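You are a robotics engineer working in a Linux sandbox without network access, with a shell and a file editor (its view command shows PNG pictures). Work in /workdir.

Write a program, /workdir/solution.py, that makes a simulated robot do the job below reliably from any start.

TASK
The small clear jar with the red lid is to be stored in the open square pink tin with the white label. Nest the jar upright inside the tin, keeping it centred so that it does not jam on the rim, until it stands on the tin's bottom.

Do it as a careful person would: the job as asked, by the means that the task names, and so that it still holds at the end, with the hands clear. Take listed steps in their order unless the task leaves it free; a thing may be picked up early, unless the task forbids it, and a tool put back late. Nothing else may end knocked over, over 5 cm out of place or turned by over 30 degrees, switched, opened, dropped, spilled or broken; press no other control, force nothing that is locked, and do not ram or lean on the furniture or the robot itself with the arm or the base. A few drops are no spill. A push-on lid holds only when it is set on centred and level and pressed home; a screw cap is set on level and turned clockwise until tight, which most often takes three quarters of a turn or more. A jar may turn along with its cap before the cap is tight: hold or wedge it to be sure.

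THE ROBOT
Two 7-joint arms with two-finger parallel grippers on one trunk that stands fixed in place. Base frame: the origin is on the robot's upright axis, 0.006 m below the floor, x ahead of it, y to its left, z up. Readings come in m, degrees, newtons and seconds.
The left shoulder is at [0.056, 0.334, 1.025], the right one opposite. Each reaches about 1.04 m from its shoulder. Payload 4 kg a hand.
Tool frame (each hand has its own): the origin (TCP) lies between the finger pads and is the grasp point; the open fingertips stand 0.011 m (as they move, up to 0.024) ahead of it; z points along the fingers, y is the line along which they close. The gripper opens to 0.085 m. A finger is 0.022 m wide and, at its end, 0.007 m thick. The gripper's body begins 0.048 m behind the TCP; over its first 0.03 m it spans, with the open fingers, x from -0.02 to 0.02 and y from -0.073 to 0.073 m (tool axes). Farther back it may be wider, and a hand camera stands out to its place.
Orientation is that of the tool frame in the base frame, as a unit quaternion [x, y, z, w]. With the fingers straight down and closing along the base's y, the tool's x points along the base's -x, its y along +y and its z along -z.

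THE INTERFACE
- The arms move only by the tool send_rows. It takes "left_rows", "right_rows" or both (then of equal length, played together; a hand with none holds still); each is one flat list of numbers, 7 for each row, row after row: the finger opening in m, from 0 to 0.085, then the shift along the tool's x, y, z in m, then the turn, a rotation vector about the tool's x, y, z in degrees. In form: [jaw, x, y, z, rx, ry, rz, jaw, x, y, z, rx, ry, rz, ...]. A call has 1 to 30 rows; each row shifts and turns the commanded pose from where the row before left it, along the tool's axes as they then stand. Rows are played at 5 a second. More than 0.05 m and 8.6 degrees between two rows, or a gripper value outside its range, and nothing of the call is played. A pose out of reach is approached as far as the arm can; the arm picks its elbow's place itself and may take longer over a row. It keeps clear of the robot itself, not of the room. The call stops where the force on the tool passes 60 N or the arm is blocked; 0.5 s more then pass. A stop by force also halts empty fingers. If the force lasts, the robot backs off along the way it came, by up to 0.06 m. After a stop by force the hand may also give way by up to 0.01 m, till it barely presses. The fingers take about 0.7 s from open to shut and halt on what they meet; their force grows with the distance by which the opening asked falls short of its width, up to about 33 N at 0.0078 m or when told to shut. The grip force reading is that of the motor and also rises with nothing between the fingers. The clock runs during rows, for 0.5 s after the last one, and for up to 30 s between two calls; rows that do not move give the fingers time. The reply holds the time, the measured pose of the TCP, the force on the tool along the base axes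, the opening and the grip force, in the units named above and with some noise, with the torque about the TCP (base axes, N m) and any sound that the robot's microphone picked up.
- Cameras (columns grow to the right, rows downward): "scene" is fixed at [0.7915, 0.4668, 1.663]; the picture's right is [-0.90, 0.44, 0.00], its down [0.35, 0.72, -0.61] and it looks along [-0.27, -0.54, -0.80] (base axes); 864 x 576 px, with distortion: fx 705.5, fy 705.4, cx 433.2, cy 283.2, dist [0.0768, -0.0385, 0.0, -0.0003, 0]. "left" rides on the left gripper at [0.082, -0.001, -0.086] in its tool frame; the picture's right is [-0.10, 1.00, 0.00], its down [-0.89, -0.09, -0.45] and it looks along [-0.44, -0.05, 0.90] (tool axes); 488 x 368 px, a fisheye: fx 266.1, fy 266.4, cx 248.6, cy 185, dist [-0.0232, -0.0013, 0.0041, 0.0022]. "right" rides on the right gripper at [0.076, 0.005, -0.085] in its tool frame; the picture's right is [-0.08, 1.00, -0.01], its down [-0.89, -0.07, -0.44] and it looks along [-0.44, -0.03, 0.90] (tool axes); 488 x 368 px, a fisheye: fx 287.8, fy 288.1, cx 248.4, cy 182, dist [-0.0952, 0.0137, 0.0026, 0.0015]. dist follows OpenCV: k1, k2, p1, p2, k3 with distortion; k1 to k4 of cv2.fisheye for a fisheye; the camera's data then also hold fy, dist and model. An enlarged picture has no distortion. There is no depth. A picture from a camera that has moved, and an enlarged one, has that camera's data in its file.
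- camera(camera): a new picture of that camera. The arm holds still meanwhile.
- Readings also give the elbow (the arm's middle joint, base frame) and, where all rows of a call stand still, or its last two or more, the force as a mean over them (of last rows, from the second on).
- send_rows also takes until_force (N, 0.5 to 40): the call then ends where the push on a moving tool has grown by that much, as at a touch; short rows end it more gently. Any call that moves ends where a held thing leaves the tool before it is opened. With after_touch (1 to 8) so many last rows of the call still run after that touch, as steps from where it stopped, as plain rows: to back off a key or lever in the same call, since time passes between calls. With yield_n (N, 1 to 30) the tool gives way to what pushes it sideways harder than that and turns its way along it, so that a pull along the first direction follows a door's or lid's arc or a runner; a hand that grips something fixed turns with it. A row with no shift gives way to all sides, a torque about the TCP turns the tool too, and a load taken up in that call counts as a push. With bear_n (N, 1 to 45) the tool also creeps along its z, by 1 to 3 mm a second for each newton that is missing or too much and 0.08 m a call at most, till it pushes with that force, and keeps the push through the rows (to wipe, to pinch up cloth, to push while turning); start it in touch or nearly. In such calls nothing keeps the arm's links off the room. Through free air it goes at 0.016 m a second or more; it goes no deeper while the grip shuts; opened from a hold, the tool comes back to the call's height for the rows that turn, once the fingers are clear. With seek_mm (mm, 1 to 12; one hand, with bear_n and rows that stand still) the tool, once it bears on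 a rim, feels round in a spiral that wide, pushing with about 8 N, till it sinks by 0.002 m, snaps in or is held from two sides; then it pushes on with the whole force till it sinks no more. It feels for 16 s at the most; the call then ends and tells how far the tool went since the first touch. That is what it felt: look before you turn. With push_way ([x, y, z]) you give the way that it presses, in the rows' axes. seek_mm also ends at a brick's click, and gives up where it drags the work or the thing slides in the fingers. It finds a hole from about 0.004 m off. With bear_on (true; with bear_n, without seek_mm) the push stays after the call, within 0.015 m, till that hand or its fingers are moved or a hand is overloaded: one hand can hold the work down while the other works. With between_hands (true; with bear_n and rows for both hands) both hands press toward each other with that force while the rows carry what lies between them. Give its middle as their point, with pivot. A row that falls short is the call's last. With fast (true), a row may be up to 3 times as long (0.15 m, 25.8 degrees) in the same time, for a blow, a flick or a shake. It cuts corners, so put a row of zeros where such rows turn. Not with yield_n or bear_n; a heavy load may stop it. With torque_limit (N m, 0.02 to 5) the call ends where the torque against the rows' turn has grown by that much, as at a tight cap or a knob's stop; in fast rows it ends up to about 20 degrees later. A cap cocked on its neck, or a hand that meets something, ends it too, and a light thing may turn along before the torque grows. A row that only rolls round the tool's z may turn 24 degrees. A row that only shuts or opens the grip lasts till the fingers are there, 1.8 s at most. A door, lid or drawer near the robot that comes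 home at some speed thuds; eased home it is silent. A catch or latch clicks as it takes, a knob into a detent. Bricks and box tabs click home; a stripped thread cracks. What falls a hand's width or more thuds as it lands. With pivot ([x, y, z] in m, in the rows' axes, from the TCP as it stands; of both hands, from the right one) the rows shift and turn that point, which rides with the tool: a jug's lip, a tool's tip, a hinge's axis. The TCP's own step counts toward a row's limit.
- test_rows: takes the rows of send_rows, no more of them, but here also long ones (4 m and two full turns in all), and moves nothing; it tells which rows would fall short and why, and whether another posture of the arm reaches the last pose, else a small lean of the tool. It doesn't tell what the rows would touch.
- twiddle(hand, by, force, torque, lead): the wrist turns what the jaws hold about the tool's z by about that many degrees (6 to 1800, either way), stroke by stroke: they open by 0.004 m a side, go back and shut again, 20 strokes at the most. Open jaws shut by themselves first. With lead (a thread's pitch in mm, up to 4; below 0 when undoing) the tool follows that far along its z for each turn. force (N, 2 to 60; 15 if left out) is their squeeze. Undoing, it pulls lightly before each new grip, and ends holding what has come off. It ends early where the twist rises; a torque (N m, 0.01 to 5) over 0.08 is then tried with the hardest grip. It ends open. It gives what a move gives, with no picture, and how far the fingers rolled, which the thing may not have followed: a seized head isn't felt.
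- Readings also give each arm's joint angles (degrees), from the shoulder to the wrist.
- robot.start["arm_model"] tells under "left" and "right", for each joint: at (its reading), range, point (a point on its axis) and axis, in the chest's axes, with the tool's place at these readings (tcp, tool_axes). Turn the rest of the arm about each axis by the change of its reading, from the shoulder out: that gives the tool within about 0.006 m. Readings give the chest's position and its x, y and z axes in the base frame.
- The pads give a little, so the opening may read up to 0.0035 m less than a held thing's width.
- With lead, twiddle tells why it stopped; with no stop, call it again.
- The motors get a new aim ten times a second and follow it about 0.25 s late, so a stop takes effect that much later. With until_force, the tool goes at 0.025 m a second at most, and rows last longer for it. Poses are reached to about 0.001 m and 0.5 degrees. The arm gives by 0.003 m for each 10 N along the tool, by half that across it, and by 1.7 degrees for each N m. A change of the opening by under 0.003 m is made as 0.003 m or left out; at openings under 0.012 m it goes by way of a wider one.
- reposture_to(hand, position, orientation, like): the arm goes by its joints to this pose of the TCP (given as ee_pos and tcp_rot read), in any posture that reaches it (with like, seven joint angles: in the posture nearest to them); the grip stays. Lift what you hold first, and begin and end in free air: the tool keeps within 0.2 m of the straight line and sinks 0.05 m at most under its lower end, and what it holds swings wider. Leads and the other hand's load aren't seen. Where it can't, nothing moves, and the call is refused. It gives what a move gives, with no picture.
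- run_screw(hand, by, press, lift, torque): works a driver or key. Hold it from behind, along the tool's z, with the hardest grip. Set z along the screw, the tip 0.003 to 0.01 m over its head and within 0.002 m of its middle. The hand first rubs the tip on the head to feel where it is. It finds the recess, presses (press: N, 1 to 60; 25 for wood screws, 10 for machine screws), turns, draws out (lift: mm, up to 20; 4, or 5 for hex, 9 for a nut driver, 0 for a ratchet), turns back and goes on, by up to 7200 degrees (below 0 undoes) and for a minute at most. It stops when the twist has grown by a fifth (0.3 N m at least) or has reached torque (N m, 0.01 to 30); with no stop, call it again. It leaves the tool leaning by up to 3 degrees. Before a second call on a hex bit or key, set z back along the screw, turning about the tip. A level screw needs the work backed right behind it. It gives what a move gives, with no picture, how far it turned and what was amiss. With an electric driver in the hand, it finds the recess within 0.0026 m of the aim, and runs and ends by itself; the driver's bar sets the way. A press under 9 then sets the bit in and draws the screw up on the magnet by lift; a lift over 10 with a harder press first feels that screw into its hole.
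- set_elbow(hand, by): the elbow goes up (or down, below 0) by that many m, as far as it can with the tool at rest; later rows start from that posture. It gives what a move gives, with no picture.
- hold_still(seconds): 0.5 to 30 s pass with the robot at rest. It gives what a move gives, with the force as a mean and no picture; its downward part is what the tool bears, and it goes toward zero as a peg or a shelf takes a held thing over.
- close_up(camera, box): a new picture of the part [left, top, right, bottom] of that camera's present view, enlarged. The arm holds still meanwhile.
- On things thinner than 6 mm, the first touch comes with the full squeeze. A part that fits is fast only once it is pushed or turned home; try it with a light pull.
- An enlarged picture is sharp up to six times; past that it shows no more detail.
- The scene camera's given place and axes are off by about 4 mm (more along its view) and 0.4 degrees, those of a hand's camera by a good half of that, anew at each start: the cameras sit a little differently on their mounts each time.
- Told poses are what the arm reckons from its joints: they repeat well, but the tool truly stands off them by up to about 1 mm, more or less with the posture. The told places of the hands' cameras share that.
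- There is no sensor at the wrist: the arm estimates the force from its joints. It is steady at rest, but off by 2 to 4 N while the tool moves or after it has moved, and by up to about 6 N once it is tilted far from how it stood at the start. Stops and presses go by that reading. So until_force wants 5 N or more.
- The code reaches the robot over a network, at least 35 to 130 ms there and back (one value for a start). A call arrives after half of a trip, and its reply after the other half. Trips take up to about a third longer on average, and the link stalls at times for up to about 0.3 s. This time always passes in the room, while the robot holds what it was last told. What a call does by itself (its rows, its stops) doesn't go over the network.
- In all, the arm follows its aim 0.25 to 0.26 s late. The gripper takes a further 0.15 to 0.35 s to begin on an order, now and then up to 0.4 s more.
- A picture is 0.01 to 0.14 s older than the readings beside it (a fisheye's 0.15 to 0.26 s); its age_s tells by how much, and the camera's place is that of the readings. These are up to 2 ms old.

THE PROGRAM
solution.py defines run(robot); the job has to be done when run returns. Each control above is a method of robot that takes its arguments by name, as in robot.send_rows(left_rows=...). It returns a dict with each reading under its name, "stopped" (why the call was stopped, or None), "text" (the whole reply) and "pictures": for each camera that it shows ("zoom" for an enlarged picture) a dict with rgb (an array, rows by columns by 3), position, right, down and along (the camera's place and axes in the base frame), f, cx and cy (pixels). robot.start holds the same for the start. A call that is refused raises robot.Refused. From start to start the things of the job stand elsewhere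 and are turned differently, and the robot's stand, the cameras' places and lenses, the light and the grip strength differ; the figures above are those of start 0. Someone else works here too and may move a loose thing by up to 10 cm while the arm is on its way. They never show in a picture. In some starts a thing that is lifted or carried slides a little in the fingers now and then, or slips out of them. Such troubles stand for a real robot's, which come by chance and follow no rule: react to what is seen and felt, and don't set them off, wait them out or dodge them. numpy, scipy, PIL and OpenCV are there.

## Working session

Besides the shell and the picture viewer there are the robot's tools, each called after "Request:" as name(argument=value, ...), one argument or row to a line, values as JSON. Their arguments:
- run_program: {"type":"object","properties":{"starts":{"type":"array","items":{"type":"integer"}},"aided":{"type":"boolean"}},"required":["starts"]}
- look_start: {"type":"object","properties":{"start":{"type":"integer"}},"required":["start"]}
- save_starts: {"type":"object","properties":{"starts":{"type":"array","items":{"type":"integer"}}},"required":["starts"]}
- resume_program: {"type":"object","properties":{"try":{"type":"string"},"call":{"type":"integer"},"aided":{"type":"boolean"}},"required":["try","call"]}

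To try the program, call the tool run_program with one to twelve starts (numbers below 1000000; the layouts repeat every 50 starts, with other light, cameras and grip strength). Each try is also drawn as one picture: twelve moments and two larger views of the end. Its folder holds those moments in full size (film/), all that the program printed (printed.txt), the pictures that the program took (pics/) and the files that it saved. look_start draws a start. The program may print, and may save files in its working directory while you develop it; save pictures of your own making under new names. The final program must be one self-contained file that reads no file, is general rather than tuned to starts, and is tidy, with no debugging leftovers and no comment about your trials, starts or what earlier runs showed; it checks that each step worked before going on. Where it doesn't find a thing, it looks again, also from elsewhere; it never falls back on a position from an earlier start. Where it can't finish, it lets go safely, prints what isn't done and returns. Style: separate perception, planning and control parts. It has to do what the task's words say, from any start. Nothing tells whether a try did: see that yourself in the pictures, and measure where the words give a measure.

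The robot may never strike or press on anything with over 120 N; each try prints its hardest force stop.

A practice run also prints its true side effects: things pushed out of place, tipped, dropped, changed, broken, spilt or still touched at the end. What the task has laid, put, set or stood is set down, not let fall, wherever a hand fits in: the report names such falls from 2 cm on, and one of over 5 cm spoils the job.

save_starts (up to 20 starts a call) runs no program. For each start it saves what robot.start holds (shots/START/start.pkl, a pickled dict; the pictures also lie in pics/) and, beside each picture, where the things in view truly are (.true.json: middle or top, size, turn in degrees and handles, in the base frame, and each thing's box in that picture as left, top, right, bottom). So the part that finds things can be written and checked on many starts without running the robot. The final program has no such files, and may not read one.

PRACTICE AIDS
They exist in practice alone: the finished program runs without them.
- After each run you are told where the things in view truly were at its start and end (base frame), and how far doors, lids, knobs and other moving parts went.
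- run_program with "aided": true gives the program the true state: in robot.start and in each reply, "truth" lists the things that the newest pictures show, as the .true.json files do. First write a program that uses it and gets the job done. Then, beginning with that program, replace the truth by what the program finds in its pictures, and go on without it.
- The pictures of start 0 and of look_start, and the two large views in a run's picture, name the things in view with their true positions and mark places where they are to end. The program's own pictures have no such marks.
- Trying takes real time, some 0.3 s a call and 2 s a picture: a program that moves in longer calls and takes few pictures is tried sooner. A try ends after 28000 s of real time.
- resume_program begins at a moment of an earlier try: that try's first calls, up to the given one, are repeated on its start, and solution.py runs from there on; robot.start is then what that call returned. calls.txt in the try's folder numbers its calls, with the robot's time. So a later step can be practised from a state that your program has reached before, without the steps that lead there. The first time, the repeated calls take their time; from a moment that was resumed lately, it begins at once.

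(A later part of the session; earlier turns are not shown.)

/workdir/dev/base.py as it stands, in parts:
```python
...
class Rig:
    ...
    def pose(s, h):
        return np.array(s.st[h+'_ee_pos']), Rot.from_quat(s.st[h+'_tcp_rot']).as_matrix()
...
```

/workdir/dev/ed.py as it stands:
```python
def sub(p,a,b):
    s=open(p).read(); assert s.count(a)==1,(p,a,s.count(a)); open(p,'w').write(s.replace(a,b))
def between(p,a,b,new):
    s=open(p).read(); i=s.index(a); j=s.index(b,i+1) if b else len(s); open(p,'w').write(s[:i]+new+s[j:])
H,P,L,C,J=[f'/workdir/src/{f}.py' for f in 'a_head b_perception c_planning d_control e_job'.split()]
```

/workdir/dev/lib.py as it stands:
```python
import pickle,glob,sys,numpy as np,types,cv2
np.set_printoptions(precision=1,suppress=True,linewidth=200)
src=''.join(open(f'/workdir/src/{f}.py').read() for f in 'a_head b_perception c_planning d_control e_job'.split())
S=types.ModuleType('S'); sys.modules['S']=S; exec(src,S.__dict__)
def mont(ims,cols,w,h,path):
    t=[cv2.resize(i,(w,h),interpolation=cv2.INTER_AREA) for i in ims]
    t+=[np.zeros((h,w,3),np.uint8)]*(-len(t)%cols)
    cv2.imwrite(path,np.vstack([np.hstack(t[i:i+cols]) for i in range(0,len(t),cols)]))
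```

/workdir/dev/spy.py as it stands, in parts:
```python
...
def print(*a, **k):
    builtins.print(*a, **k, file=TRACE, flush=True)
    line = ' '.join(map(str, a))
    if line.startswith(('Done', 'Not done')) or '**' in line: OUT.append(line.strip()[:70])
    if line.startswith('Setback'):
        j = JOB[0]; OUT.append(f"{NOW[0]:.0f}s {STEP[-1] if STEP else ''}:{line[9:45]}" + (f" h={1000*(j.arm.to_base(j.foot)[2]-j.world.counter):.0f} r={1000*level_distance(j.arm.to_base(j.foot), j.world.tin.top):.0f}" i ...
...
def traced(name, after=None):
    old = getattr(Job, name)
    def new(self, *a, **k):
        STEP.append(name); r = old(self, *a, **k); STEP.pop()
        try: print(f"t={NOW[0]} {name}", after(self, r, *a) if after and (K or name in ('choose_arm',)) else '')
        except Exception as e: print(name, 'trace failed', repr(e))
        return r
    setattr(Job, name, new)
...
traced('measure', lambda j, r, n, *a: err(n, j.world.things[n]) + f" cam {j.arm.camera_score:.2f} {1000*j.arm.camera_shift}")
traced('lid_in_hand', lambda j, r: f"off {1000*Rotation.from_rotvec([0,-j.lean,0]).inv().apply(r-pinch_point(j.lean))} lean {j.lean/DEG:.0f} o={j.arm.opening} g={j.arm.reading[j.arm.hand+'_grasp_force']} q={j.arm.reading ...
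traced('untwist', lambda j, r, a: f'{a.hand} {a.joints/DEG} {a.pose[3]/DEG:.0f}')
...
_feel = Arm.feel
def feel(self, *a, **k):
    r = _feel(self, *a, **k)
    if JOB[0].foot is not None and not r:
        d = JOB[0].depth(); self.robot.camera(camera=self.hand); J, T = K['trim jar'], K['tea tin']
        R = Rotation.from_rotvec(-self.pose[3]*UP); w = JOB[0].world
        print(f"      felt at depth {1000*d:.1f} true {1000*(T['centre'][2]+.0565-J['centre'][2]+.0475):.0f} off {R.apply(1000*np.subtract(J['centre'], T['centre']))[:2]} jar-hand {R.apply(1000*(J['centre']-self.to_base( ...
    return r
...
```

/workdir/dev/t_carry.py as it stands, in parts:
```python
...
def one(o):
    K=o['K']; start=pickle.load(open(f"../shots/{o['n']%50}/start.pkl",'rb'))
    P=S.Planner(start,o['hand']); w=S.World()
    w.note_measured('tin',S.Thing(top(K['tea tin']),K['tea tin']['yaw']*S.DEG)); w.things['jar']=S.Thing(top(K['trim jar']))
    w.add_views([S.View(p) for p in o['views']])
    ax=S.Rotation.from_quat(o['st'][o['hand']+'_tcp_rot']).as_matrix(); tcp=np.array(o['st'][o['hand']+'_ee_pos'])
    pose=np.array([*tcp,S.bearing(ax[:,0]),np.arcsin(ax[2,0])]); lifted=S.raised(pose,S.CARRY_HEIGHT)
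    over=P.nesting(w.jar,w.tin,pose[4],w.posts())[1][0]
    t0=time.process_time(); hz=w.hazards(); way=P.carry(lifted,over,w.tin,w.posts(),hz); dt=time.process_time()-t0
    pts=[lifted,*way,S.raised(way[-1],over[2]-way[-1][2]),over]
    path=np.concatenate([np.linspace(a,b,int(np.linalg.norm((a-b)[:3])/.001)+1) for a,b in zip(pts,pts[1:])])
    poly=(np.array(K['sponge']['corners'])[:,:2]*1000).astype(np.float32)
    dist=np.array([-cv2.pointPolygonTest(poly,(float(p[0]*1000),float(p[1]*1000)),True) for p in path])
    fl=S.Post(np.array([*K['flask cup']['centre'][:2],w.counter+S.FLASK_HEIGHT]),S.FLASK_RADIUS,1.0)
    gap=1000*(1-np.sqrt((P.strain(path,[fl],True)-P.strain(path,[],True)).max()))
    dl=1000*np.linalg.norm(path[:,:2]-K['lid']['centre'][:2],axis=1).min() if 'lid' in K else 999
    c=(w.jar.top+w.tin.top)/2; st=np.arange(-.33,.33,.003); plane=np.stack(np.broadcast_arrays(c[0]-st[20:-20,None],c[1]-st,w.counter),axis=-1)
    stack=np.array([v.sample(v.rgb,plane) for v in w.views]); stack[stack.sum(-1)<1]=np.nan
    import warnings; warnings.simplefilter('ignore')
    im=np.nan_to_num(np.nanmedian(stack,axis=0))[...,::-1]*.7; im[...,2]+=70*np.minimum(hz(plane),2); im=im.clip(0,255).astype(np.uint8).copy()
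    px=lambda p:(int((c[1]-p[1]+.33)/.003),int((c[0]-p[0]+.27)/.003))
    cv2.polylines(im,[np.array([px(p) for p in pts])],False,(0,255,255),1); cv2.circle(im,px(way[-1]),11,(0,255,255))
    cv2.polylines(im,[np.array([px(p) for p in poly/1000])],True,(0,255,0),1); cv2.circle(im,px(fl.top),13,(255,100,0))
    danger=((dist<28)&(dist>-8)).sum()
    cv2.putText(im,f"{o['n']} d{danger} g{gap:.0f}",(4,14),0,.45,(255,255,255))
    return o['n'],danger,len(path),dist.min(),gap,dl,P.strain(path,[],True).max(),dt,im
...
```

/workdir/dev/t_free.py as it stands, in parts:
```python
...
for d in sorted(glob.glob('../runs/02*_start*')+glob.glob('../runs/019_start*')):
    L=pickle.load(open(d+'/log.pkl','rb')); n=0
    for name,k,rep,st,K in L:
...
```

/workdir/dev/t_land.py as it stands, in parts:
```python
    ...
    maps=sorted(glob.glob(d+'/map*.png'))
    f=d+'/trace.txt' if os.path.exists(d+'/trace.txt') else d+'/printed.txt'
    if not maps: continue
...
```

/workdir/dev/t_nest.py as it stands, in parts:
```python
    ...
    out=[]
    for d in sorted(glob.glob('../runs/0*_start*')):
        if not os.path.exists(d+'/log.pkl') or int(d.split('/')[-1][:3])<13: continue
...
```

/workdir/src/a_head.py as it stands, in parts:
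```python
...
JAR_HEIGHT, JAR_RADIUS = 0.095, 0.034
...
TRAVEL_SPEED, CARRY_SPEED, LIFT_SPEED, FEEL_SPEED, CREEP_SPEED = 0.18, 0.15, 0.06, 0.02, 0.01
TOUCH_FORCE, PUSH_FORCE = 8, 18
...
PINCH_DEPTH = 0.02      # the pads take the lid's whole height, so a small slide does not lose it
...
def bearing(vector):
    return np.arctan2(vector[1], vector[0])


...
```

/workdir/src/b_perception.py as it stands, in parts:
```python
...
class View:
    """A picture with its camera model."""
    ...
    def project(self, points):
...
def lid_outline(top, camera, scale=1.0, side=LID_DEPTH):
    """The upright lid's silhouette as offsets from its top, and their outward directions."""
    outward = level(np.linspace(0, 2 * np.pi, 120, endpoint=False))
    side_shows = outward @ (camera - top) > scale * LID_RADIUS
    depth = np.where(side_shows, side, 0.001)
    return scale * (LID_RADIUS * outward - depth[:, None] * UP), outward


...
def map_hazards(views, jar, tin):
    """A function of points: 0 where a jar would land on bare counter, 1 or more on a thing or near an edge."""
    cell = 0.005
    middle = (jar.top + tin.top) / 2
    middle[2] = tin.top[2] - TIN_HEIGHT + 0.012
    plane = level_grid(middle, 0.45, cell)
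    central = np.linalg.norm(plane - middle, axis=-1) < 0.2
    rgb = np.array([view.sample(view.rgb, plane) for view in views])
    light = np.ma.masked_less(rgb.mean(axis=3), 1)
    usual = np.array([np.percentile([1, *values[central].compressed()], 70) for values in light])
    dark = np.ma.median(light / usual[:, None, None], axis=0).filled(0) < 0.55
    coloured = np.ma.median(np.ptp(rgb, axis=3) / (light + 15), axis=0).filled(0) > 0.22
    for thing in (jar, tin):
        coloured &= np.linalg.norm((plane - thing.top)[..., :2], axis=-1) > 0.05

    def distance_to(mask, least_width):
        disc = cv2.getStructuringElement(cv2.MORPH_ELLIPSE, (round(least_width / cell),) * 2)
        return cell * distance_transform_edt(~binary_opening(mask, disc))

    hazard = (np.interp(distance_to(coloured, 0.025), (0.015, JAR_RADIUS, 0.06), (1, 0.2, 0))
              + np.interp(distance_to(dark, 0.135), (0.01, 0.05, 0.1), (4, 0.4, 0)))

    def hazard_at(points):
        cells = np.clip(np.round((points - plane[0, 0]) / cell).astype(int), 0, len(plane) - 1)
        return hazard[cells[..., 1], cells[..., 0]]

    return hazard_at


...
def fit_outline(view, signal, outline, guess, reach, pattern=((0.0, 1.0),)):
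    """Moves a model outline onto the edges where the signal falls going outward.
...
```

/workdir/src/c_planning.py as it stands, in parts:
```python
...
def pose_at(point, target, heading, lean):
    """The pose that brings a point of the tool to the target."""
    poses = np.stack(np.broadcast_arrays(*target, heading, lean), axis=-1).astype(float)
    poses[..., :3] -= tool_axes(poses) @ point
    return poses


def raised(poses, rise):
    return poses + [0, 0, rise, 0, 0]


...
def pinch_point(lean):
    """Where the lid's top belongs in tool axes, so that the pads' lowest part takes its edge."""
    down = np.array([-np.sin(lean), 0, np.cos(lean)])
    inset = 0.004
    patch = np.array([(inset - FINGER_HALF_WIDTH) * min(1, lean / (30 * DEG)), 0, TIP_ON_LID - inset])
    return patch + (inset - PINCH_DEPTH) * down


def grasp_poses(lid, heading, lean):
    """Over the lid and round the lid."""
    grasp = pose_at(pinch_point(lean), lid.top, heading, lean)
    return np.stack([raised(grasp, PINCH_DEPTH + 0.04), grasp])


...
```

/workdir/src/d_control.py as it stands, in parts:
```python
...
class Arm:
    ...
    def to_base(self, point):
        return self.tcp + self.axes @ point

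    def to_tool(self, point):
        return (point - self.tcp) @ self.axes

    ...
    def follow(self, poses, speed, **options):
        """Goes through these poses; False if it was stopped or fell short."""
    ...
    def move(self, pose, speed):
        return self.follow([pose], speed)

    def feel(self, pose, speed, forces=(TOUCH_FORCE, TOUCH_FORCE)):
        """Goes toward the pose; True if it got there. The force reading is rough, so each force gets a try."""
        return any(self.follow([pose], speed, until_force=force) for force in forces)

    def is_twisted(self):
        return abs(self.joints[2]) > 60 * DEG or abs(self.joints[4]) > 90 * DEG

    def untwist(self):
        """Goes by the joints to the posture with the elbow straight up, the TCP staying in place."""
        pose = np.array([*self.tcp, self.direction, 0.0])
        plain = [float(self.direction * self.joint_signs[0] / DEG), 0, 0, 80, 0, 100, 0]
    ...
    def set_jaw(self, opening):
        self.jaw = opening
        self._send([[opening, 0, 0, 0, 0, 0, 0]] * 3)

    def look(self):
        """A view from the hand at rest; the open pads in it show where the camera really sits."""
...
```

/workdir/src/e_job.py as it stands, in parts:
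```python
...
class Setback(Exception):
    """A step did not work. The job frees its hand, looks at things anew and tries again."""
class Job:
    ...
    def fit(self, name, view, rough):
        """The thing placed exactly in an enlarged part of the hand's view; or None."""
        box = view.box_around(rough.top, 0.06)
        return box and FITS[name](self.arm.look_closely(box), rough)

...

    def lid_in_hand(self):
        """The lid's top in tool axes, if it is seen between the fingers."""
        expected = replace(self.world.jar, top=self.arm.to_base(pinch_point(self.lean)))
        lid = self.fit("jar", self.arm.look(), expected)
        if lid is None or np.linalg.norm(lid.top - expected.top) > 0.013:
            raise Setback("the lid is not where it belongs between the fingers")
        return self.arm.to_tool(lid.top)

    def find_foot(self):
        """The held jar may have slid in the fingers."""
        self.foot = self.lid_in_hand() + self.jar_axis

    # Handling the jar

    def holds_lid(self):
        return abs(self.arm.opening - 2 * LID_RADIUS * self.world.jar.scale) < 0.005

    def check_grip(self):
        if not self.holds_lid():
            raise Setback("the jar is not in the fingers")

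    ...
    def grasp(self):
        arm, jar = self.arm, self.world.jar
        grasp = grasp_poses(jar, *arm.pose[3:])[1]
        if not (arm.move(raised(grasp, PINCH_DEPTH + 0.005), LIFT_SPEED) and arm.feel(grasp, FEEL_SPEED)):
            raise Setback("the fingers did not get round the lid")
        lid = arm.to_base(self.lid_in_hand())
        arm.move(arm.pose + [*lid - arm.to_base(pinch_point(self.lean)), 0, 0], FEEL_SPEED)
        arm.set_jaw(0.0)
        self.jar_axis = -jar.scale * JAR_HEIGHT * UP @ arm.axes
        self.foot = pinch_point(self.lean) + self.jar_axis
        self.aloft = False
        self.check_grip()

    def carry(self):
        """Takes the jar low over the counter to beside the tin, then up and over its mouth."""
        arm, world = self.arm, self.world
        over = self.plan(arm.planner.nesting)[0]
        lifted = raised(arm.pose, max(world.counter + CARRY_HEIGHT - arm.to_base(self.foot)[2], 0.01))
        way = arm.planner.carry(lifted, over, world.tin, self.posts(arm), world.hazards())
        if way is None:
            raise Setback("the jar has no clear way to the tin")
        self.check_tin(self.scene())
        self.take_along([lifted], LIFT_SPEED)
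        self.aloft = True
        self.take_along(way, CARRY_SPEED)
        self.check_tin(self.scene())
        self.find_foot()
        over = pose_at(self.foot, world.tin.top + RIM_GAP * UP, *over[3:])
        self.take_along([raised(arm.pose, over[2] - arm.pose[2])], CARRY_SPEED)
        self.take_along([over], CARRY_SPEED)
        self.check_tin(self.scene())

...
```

View /tmp/a.png

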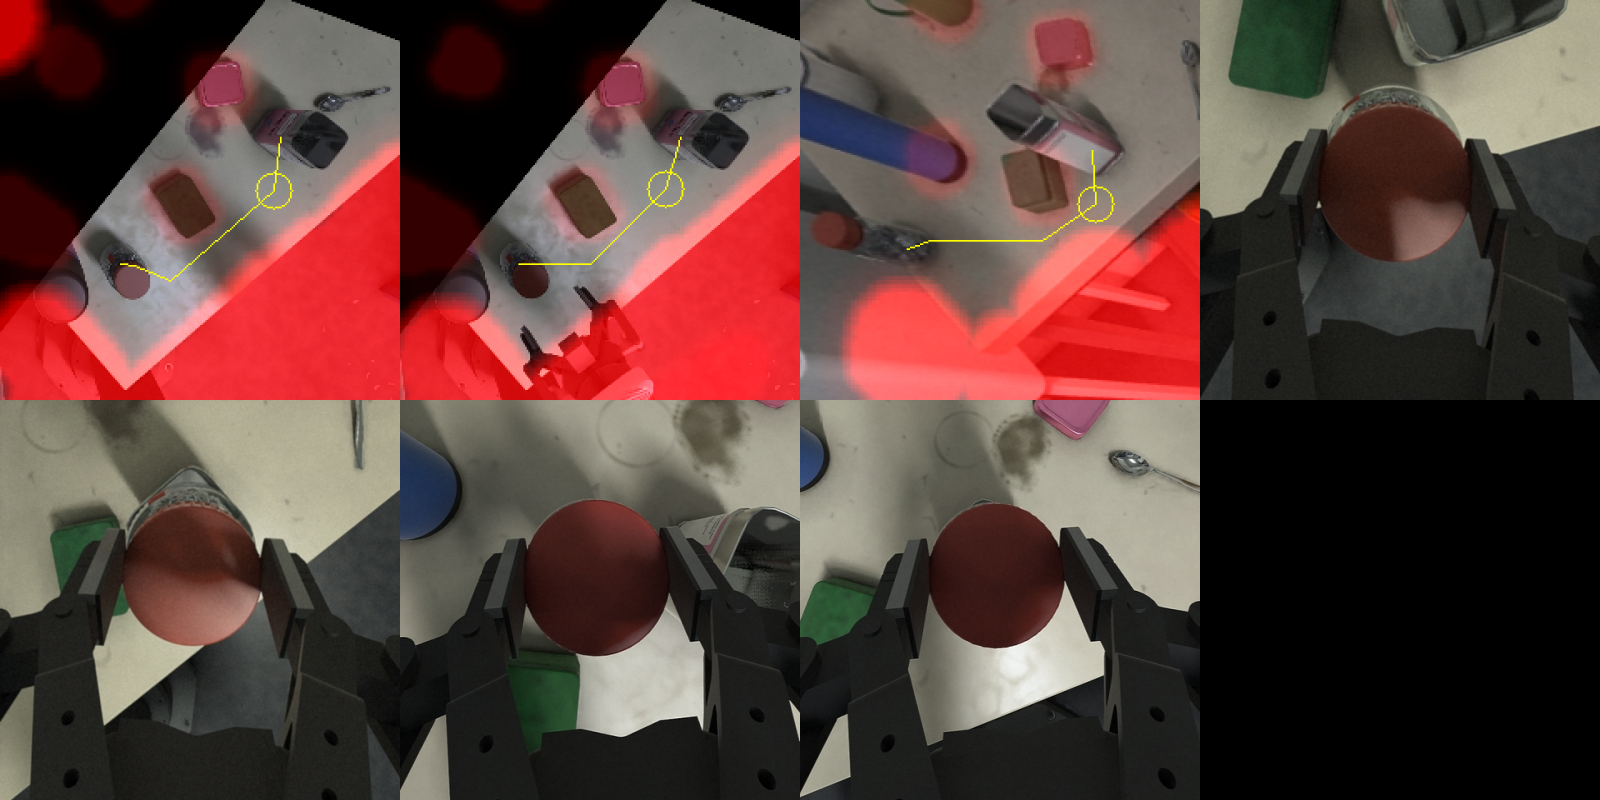

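```bash
cd /workdir/dev && cat > t_land2.py <<'EOF'
from lib import *
import re,os
for d in sorted(glob.glob('../runs/0*_start*')):
    f=d+'/trace.txt' if os.path.exists(d+'/trace.txt') else d+'/printed.txt'
    if int(d[8:11])<13 or not os.path.exists(d+'/log.pkl'): continue
    txt=open(f).read()
    ts=re.findall(r't=([\d.]+) .*row (\d+) \((\w+) hand.*left the tool',txt)
    if not ts: continue
    L=pickle.load(open(d+'/log.pkl','rb'))
    for t,row,h in ts:
        t=float(t)
        B=[e for e in L if e[3]['t']<=t][-1]; E=[e for e in L if e[3]['t']>t+1]
        if not E: continue
        K1=E[min(2,len(E)-1)][4]; st=E[0][3]
        ax=S.Rotation.from_quat(st[h+'_tcp_rot']).as_matrix(); hd=S.bearing(ax[:,0]); lean=np.arcsin(ax[2,0])
        lid=np.array(st[h+'_ee_pos'])+ax@S.pinch_point(lean)
        R=S.Rotation.from_rotvec(-hd*S.UP)
        print(d[8:].ljust(13),f"row {row:>2} lean {lean/S.DEG:.0f} g {B[3][h+'_grasp_force']} hand went {R.apply(1000*(lid-B[4]['trim jar']['centre']))[:2]} jar went {R.apply(1000*np.subtract(K1['trim jar']['centre'],B[4]['trim jar']['centre']))[:2]} tilt {K1['trim jar']['tilt']}")
EOF
python3 t_land2.py; cd ..; for d in runs/02[45]_*; do echo "$d: $(grep "lid_in_hand\|Setback" $d/trace.txt | grep -v "o=0.08" | sed 's/.*lid_in_hand off \(\[[^]]*\]\).* g=\([0-9]*\).*/\1g\2/; s/Setback.*/SB/' | tr -s ' ' | tr '\n' ' ' | cut -c1-150)"; done
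```

```text
015_start3    row  9 lean 42 g 0.0 hand went [ 1.  -0.8] jar went [0.1 3.6] tilt 0
015_start3    row 10 lean 42 g 0.1 hand went [-0.3 -0.7] jar went [ 25.6 -10.4] tilt 0
015_start3    row  6 lean 45 g 0.0 hand went [-70.3 -69.9] jar went [-41.  -47.2] tilt 0
016_start3    row  6 lean 45 g 34.6 hand went [  53.8 -128.3] jar went [ 33. -51.] tilt 0
016_start3    row  4 lean 45 g 34.5 hand went [-0.7  0.7] jar went [ 2.2 -0.4] tilt 0
016_start5    row  4 lean 24 g 39.6 hand went [-1.  -0.3] jar went [12.1  0.1] tilt 0
016_start5    row  4 lean 24 g 39.7 hand went [-0.5 -0.3] jar went [3.5 0.7] tilt 0
016_start6    row  6 lean 42 g 31.6 hand went [101.1 -47.7] jar went [ 38.4 -27. ] tilt 0
016_start6    row  4 lean 42 g 31.8 hand went [71.4  2.8] jar went [30.3  9. ] tilt 0
019_start26   row  4 lean 36 g 40.5 hand went [-0.9  1.2] jar went [3.2 3.8] tilt 0
019_start28   row 15 lean 54 g 31.7 hand went [ 109.9 -342.8] jar went [ 119.3 -268.8] tilt 0
020_start26   row  4 lean 36 g 40.4 hand went [0.8 1. ] jar went [2.9 0.7] tilt 0
020_start26   row 12 lean 42 g 40.9 hand went [ 124.  -304.8] jar went [ 134.2 -255.6] tilt 0
020_start26   row  1 lean 27 g 0.0 hand went [-18.  -2.] jar went [0. 0.] tilt 0
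020_start26   row  4 lean 24 g 40.8 hand went [-0.3  0.8] jar went [1.9 3.7] tilt 0
020_start71   row  1 lean 24 g 24.8 hand went [-14.  -14.9] jar went [13.8 -2.8] tilt 0
020_start71   row  1 lean 24 g 24.9 hand went [ 0.  -2.5] jar went [ 2.5 -3.3] tilt 0
021_start23   row  6 lean 30 g 20.5 hand went [  13.6 -119.9] jar went [ 15.2 -46.1] tilt 0
021_start23   row  4 lean 24 g 20.6 hand went [0.1 0.1] jar went [7.7 3.1] tilt 0
022_start3    row  5 lean 43 g 34.6 hand went [  21.3 -114.7] jar went [ -1.7 -49.6] tilt 0
022_start3    row  4 lean 45 g 34.4 hand went [-0.4  0. ] jar went [ 0.8 -0.6] tilt 0
022_start5    row 10 lean 23 g 39.4 hand went [-166.9 -217.3] jar went [-180.6 -279.5] tilt 90
022_start6    row  4 lean 45 g 31.8 hand went [ 0.1 -0.2] jar went [-3.1  5.1] tilt 0
023_start105  row  4 lean 27 g 31.4 hand went [-0.1  0.2] jar went [-0.3  1. ] tilt 0
023_start105  row 10 lean 24 g 32.0 hand went [-224.6 -108.7] jar went [-259.3 -151. ] tilt 90
024_start151  row  5 lean 30 g 35.0 hand went [-50.    3.8] jar went [-12.   19.1] tilt 0
024_start151  row  3 lean 24 g 34.7 hand went [-0.2 -0.8] jar went [-5.7 -7.6] tilt 0
024_start152  row  9 lean 24 g 20.8 hand went [-48.9 -51.7] jar went [-40.3  17.4] tilt 90
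024_start160  row  4 lean 27 g 23.0 hand went [-0.3  0.3] jar went [2.6 1.8] tilt 0
024_start160  row  6 lean 27 g 22.6 hand went [-75.  -88.7] jar went [-1269.4    -8.5] tilt 90
024_start161  row  6 lean 36 g 36.5 hand went [-78.   62.2] jar went [-89.9  27.5] tilt 0
025_start163  row  4 lean 36 g 40.2 hand went [-1.7  0.1] jar went [11.6 18.6] tilt 0
025_start164  row  4 lean 24 g 28.0 hand went [0.5 1.1] jar went [-9.7 -3. ] tilt 0
025_start164  row  4 lean 24 g 27.6 hand went [-0.3 -1. ] jar went [-2.  -0.2] tilt 0
025_start171  row 16 lean 24 g 42.5 hand went [ -72.1 -300.8] jar went [ -69.7 -284.7] tilt 0
025_start176  row  4 lean 39 g 23.2 hand went [-0.4  0.1] jar went [0.9 4.4] tilt 0
runs/024_start150: [-0.5 0.2 10. ]g30 [-0.5 -0. 9.9]g31 [-0.4 0.2 10.1]g29 [-0.4 0.4 10.2]g29 [-0.5 0.3 10.3]g30 
runs/024_start151: SB SB [0.6 0.1 0.5]g34 SB [-1.1 -0.2 -0.3]g33 [-1.6 -0.2 4.9]g34 [-1.6 -0.1 4.9]g33 [-1.7 0. 4.8]g34 [-1.5 0. 4.8]g34 [-1.5 0.2 4.8]g34 
runs/024_start152: [-1.5 0.3 1.1]g20 SB SB SB SB SB SB SB SB 
runs/024_start153: SB [ 0.6 0.1 -0. ]g28 [ 0.4 0.3 -0.3]g28 
runs/024_start154: [ 0.4 0. -0.3]g25 [0. 0.1 0. ]g25 [ 0.5 0.2 -0.4]g26 [ 0.3 -0.1 -0.1]g25 [ 0. 0.1 -0. ]g25 
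runs/024_start156: [-0.6 0.2 0.3]g31 [-0.7 0.5 0.3]g31 [-1. 0. 0.2]g32 [-0.8 -0. 0.2]g31 [-0.8 0.7 0.4]g31 [-0.8 0.2 0.1]g32 
runs/024_start157: [-0. 0.3 -0.2]g21 [-0.2 0.4 0.1]g21 [-0.3 0.7 -0.3]g21 [-0.1 0.2 0.3]g21 [-0.1 0.5 -0.2]g22 
runs/024_start158: [0.3 0.4 0. ]g25 [0.3 0.1 0.3]g25 [ 0.2 0.3 -0. ]g25 
runs/024_start159: SB [ 0.5 0.4 -0.5]g27 [ 0.1 0.3 -0.6]g27 
runs/024_start160: SB SB SB SB SB SB SB SB 
runs/024_start161: [-0.4 0.2 4.2]g36 SB [-1.4 0.3 0.6]g36 [-1. 0.8 0.6]g35 [-1.3 0.4 0.2]g35 
runs/024_start162: [-0.2 -0.5 0. ]g19 [-0.5 -0.4 -0. ]g20 [-0.2 -0.4 -0.3]g19 [-0.6 -0.2 0.3]g19 
runs/025_start163: SB [0.3 0.2 0.7]g40 [-1.4 0.3 1.7]g39 [-1.5 0. 1.7]g39 
runs/025_start164: SB SB [-0.3 0.3 -0.3]g27 [-2.4 0.2 2. ]g28 [-2.6 -0. 1.9]g28 [-2.8 0.1 2.2]g28 [-2.3 -0.3 1.9]g28 [-2.7 -0.1 2.4]g27 [-1.6 0.5 0.6]g28 
runs/025_start166: [-0.2 0.4 0.4]g41 [-0.1 0.6 0.3]g41 [-0.2 0.4 0.5]g41 [-0.1 0.4 0.4]g41 [-0.1 0.3 0.3]g41 [-0.2 0.4 0.3]g41 [-0.2 0.3 0.2]g41 [-0.1 0.5 -0.1]g40 [0.1 
runs/025_start167: [-0.1 0.3 -0. ]g26 [-0.4 0.3 0. ]g26 
runs/025_start169: [0.3 0.4 0.1]g32 [0.1 0.1 0. ]g32 [0. 0.4 0. ]g32 [ 0.2 0.1 -0.1]g32 
runs/025_start171: SB [ 0.6 0. -0.1]g42 [0.3 0.2 0.1]g42 [0.3 0.2 0.5]g42 [0.6 0.2 0.5]g42 [0.6 0.1 0.5]g42 
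runs/025_start172: [-0.5 0.1 4.5]g37 [-0.1 0.4 4.7]g36 [-0.5 0.6 5.1]g36 [-0.5 0.3 4.7]g36 [-0.8 0.6 9.3]g37 
runs/025_start173: [ 0.2 0.3 -0. ]g35 [ 0.3 0.2 -0.1]g35 [ 0.4 0.3 -0.3]g35 [ 0. 0.1 -0.3]g35 
runs/025_start174: [ 0.3 -0.3 -0.7]g27 [-0.1 -0.1 0.3]g27 [-0.2 0.1 0.2]g27 [-0.3 -0.3 0.2]g27 
runs/025_start176: SB SB [-0.3 -0.2 0.9]g22 [-0.4 -0.3 0.8]g23 [-0.5 0.1 1. ]g23 [-0.2 -0.1 0.8]g22 [-0.2 -0.1 0.6]g22 [-0.3 0.1 0.6]g22 [-0.1 -0.2 0.1]g22 [-0.3 -0.3 0.
runs/025_start178: [0.9 0. 0.5]g28 [ 0.6 -0. 0.4]g28 
runs/025_start179: [-0.7 0.3 -0.2]g23 [-0.4 0.4 -0.9]g23 [-0.6 0.4 -0.5]g23 [-0.3 0.5 -0.2]g23 [-0.5 0.1 -0.5]g23 [-0.3 0.2 -0.5]g23 
```

```bash
cd /workdir/dev && python3 -c "
from lib import *
L=pickle.load(open('../runs/024_start151/log.pkl','rb'))
ims=[]
for name,k,rep,st,K in L:
    if name=='close_up' and (66<st['t']<74 or 33<st['t']<36):
        v=S.View(rep['pictures']['zoom']); t=np.array([*K['trim jar']['centre'][:2],K['trim jar']['centre'][2]+.0475]); red=v.rgb[...,0]-v.rgb[...,1]
        im=rep['pictures']['zoom']['rgb'][...,::-1].copy()
        for side in (S.LID_DEPTH,):
            top=t
            for reach in (0.008, 0.004, 0.002, 0.0015):
                pts,o=S.lid_outline(top,v.position,1,side); top,sup=S.fit_outline(v,red,lambda p:(p+pts,o),top,reach); print(st['t'],reach,1000*(top-t),np.mean(sup>0))
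            for p,s in zip(v.project(top+pts),sup): cv2.circle(im,tuple(int(x) for x in p),2,(0,255,0) if s else (255,0,0),-1)
        ims+= [im,cv2.cvtColor((red*2+60).clip(0,255).astype(np.uint8),cv2.COLOR_GRAY2BGR)]
mont(ims,4,390,390,'/tmp/a.png')"
```

```text
34.8 0.008 [ 0.1 -1.2  1. ] 1.0
34.8 0.004 [ 0.1 -1.2  1. ] 1.0
34.8 0.002 [ 0.1 -1.2  1. ] 1.0
34.8 0.0015 [ 0.1 -1.2  1. ] 1.0
68.0 0.008 [ 0.2 -1.4  1.2] 1.0
68.0 0.004 [ 0.2 -1.4  1.4] 1.0
68.0 0.002 [ 0.2 -1.4  1.3] 1.0
68.0 0.0015 [ 0.2 -1.4  1.4] 1.0
72.8 0.008 [-0.1 -2.6 -0. ] 0.225
72.8 0.004 [ 0.6 -1.8  1.1] 0.26666666666666666
72.8 0.002 [ 0.8 -1.7  1.5] 0.23333333333333334
72.8 0.0015 [ 0.9 -1.6  1.6] 0.24166666666666667
```

View /tmp/a.png

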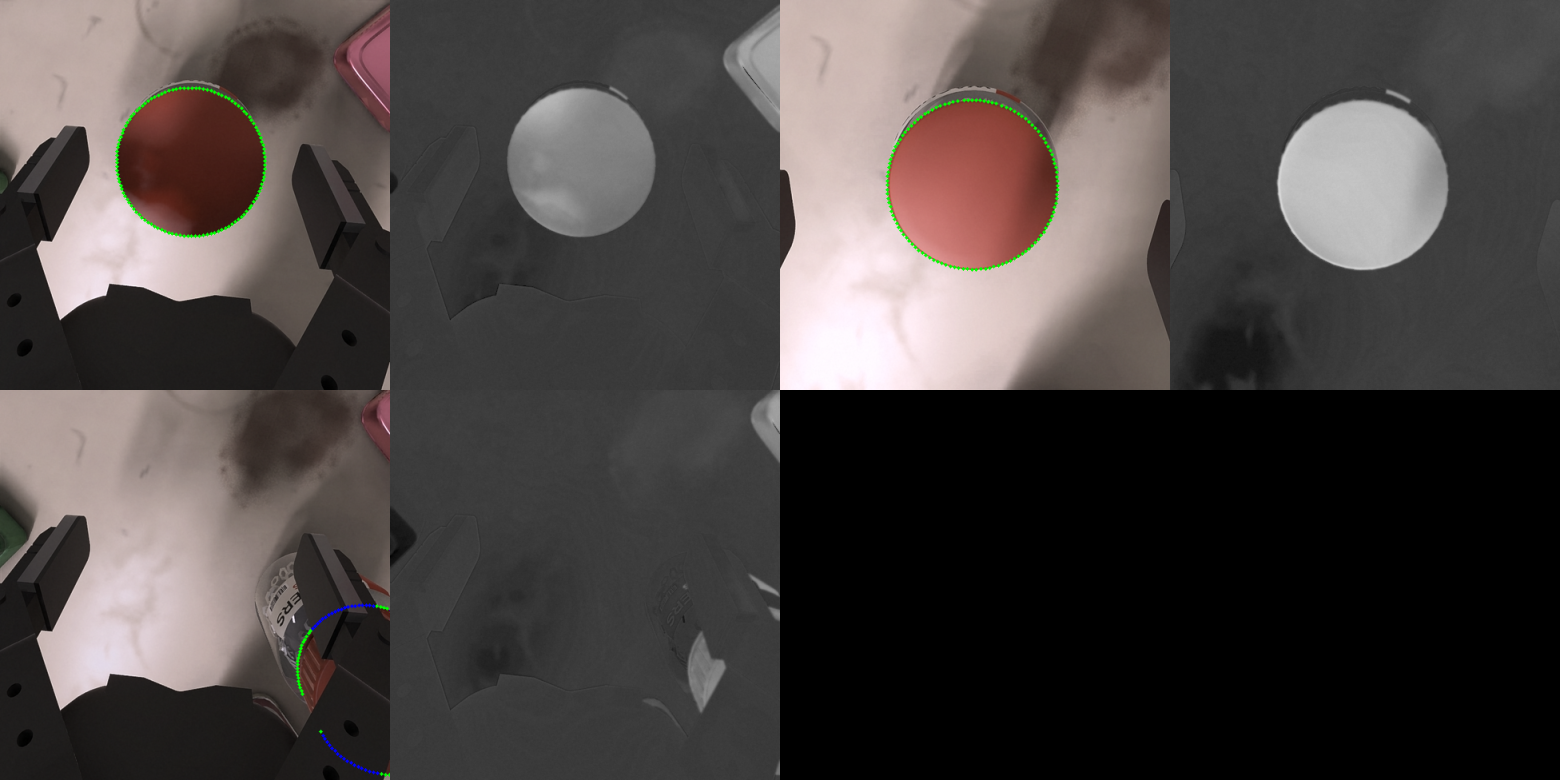

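```bash
cd /workdir/dev && cat > /tmp/e8.py <<'EOF'
from ed import *
sub(P, "(0.015, JAR_RADIUS, 0.06), (1, 0.2, 0))", "(0.02, 0.04, 0.07), (1, 0.3, 0))")
sub(P, "(0.01, 0.05, 0.1), (4, 0.4, 0))", "(0.01, 0.05, 0.12), (4, 0.4, 0))")
between(J, "    def lid_in_hand(self):", "    # Handling the jar", '''    def lid_at(self, top):
        """The lid as the hand sees it from close by, about at this place."""
        lid = self.fit("jar", self.arm.look(), replace(self.world.jar, top=top))
        if lid is None or np.linalg.norm(lid.top - top) > PINCH_DEPTH:
            raise Setback("the lid is not where it belongs at the fingers")
        return lid

    def find_foot(self):
        """The held jar may have slid in the fingers. Returns by how much."""
        before = self.foot
        self.foot = self.arm.to_tool(self.lid_at(self.arm.to_base(before - self.jar_axis)).top) + self.jar_axis
        return np.linalg.norm(self.foot - before)

''')
between(J, "        grasp = grasp_poses(jar, *arm.pose[3:])[1]", "        arm.set_jaw(0.0)\n        self.jar_axis", '''        for gap in (PINCH_DEPTH + 0.005, 0.0):
            if not arm.feel(raised(grasp_poses(jar, arm.pose[3], self.lean)[1], gap), FEEL_SPEED):
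                raise Setback("the fingers did not get round the lid")
            jar = self.lid_at(jar.top)
        arm.move(arm.pose + [*jar.top - arm.to_base(pinch_point(self.lean)), 0, 0], FEEL_SPEED)
''')
sub(J, '''        self.find_foot()
        over = pose_at(self.foot''', '''        if self.find_foot() > PINCH_DEPTH / 2:
            raise Setback("the jar has slid too far in the fingers")
        over = pose_at(self.foot''')
between(C, "    def feel(self", "    def is_twisted", '''    def feel(self, pose, speed, forces=(TOUCH_FORCE, TOUCH_FORCE)):
        """Goes toward the pose; False if it touched something or lost what it held.

        The force reading is rough and may stop it for nothing, so each of the forces gets a try.
        """
        opening = self.opening
        return any(self.follow([pose], speed, until_force=force)
                   for force in forces if self.opening > opening - 0.004)

''')
sub('/workdir/dev/spy.py', """traced('lid_in_hand', lambda j, r: f"off {1000*Rotation.from_rotvec([0,-j.lean,0]).inv().apply(r-pinch_point(j.lean))}""", """traced('find_foot', lambda j, r: f"off {1000*Rotation.from_rotvec([0,-j.lean,0]).inv().apply(j.foot-j.jar_axis-pinch_point(j.lean))}""")
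EOF
PYTHONPATH=. python3 /tmp/e8.py; sed -i 's/danger=((dist<28)/danger=((dist<34)/' t_carry.py; python3 t_carry.py
```

```text
danger share 0.044 mean danger 20 len 449 cases 13 / 52 flask gaps [11.9 13.7 18.3 26.2 28.  28.7] lid [113.  113.9 115.5 126.9] strain [0.2 0.2 0.3 0.6] time 1.442759235000004
```

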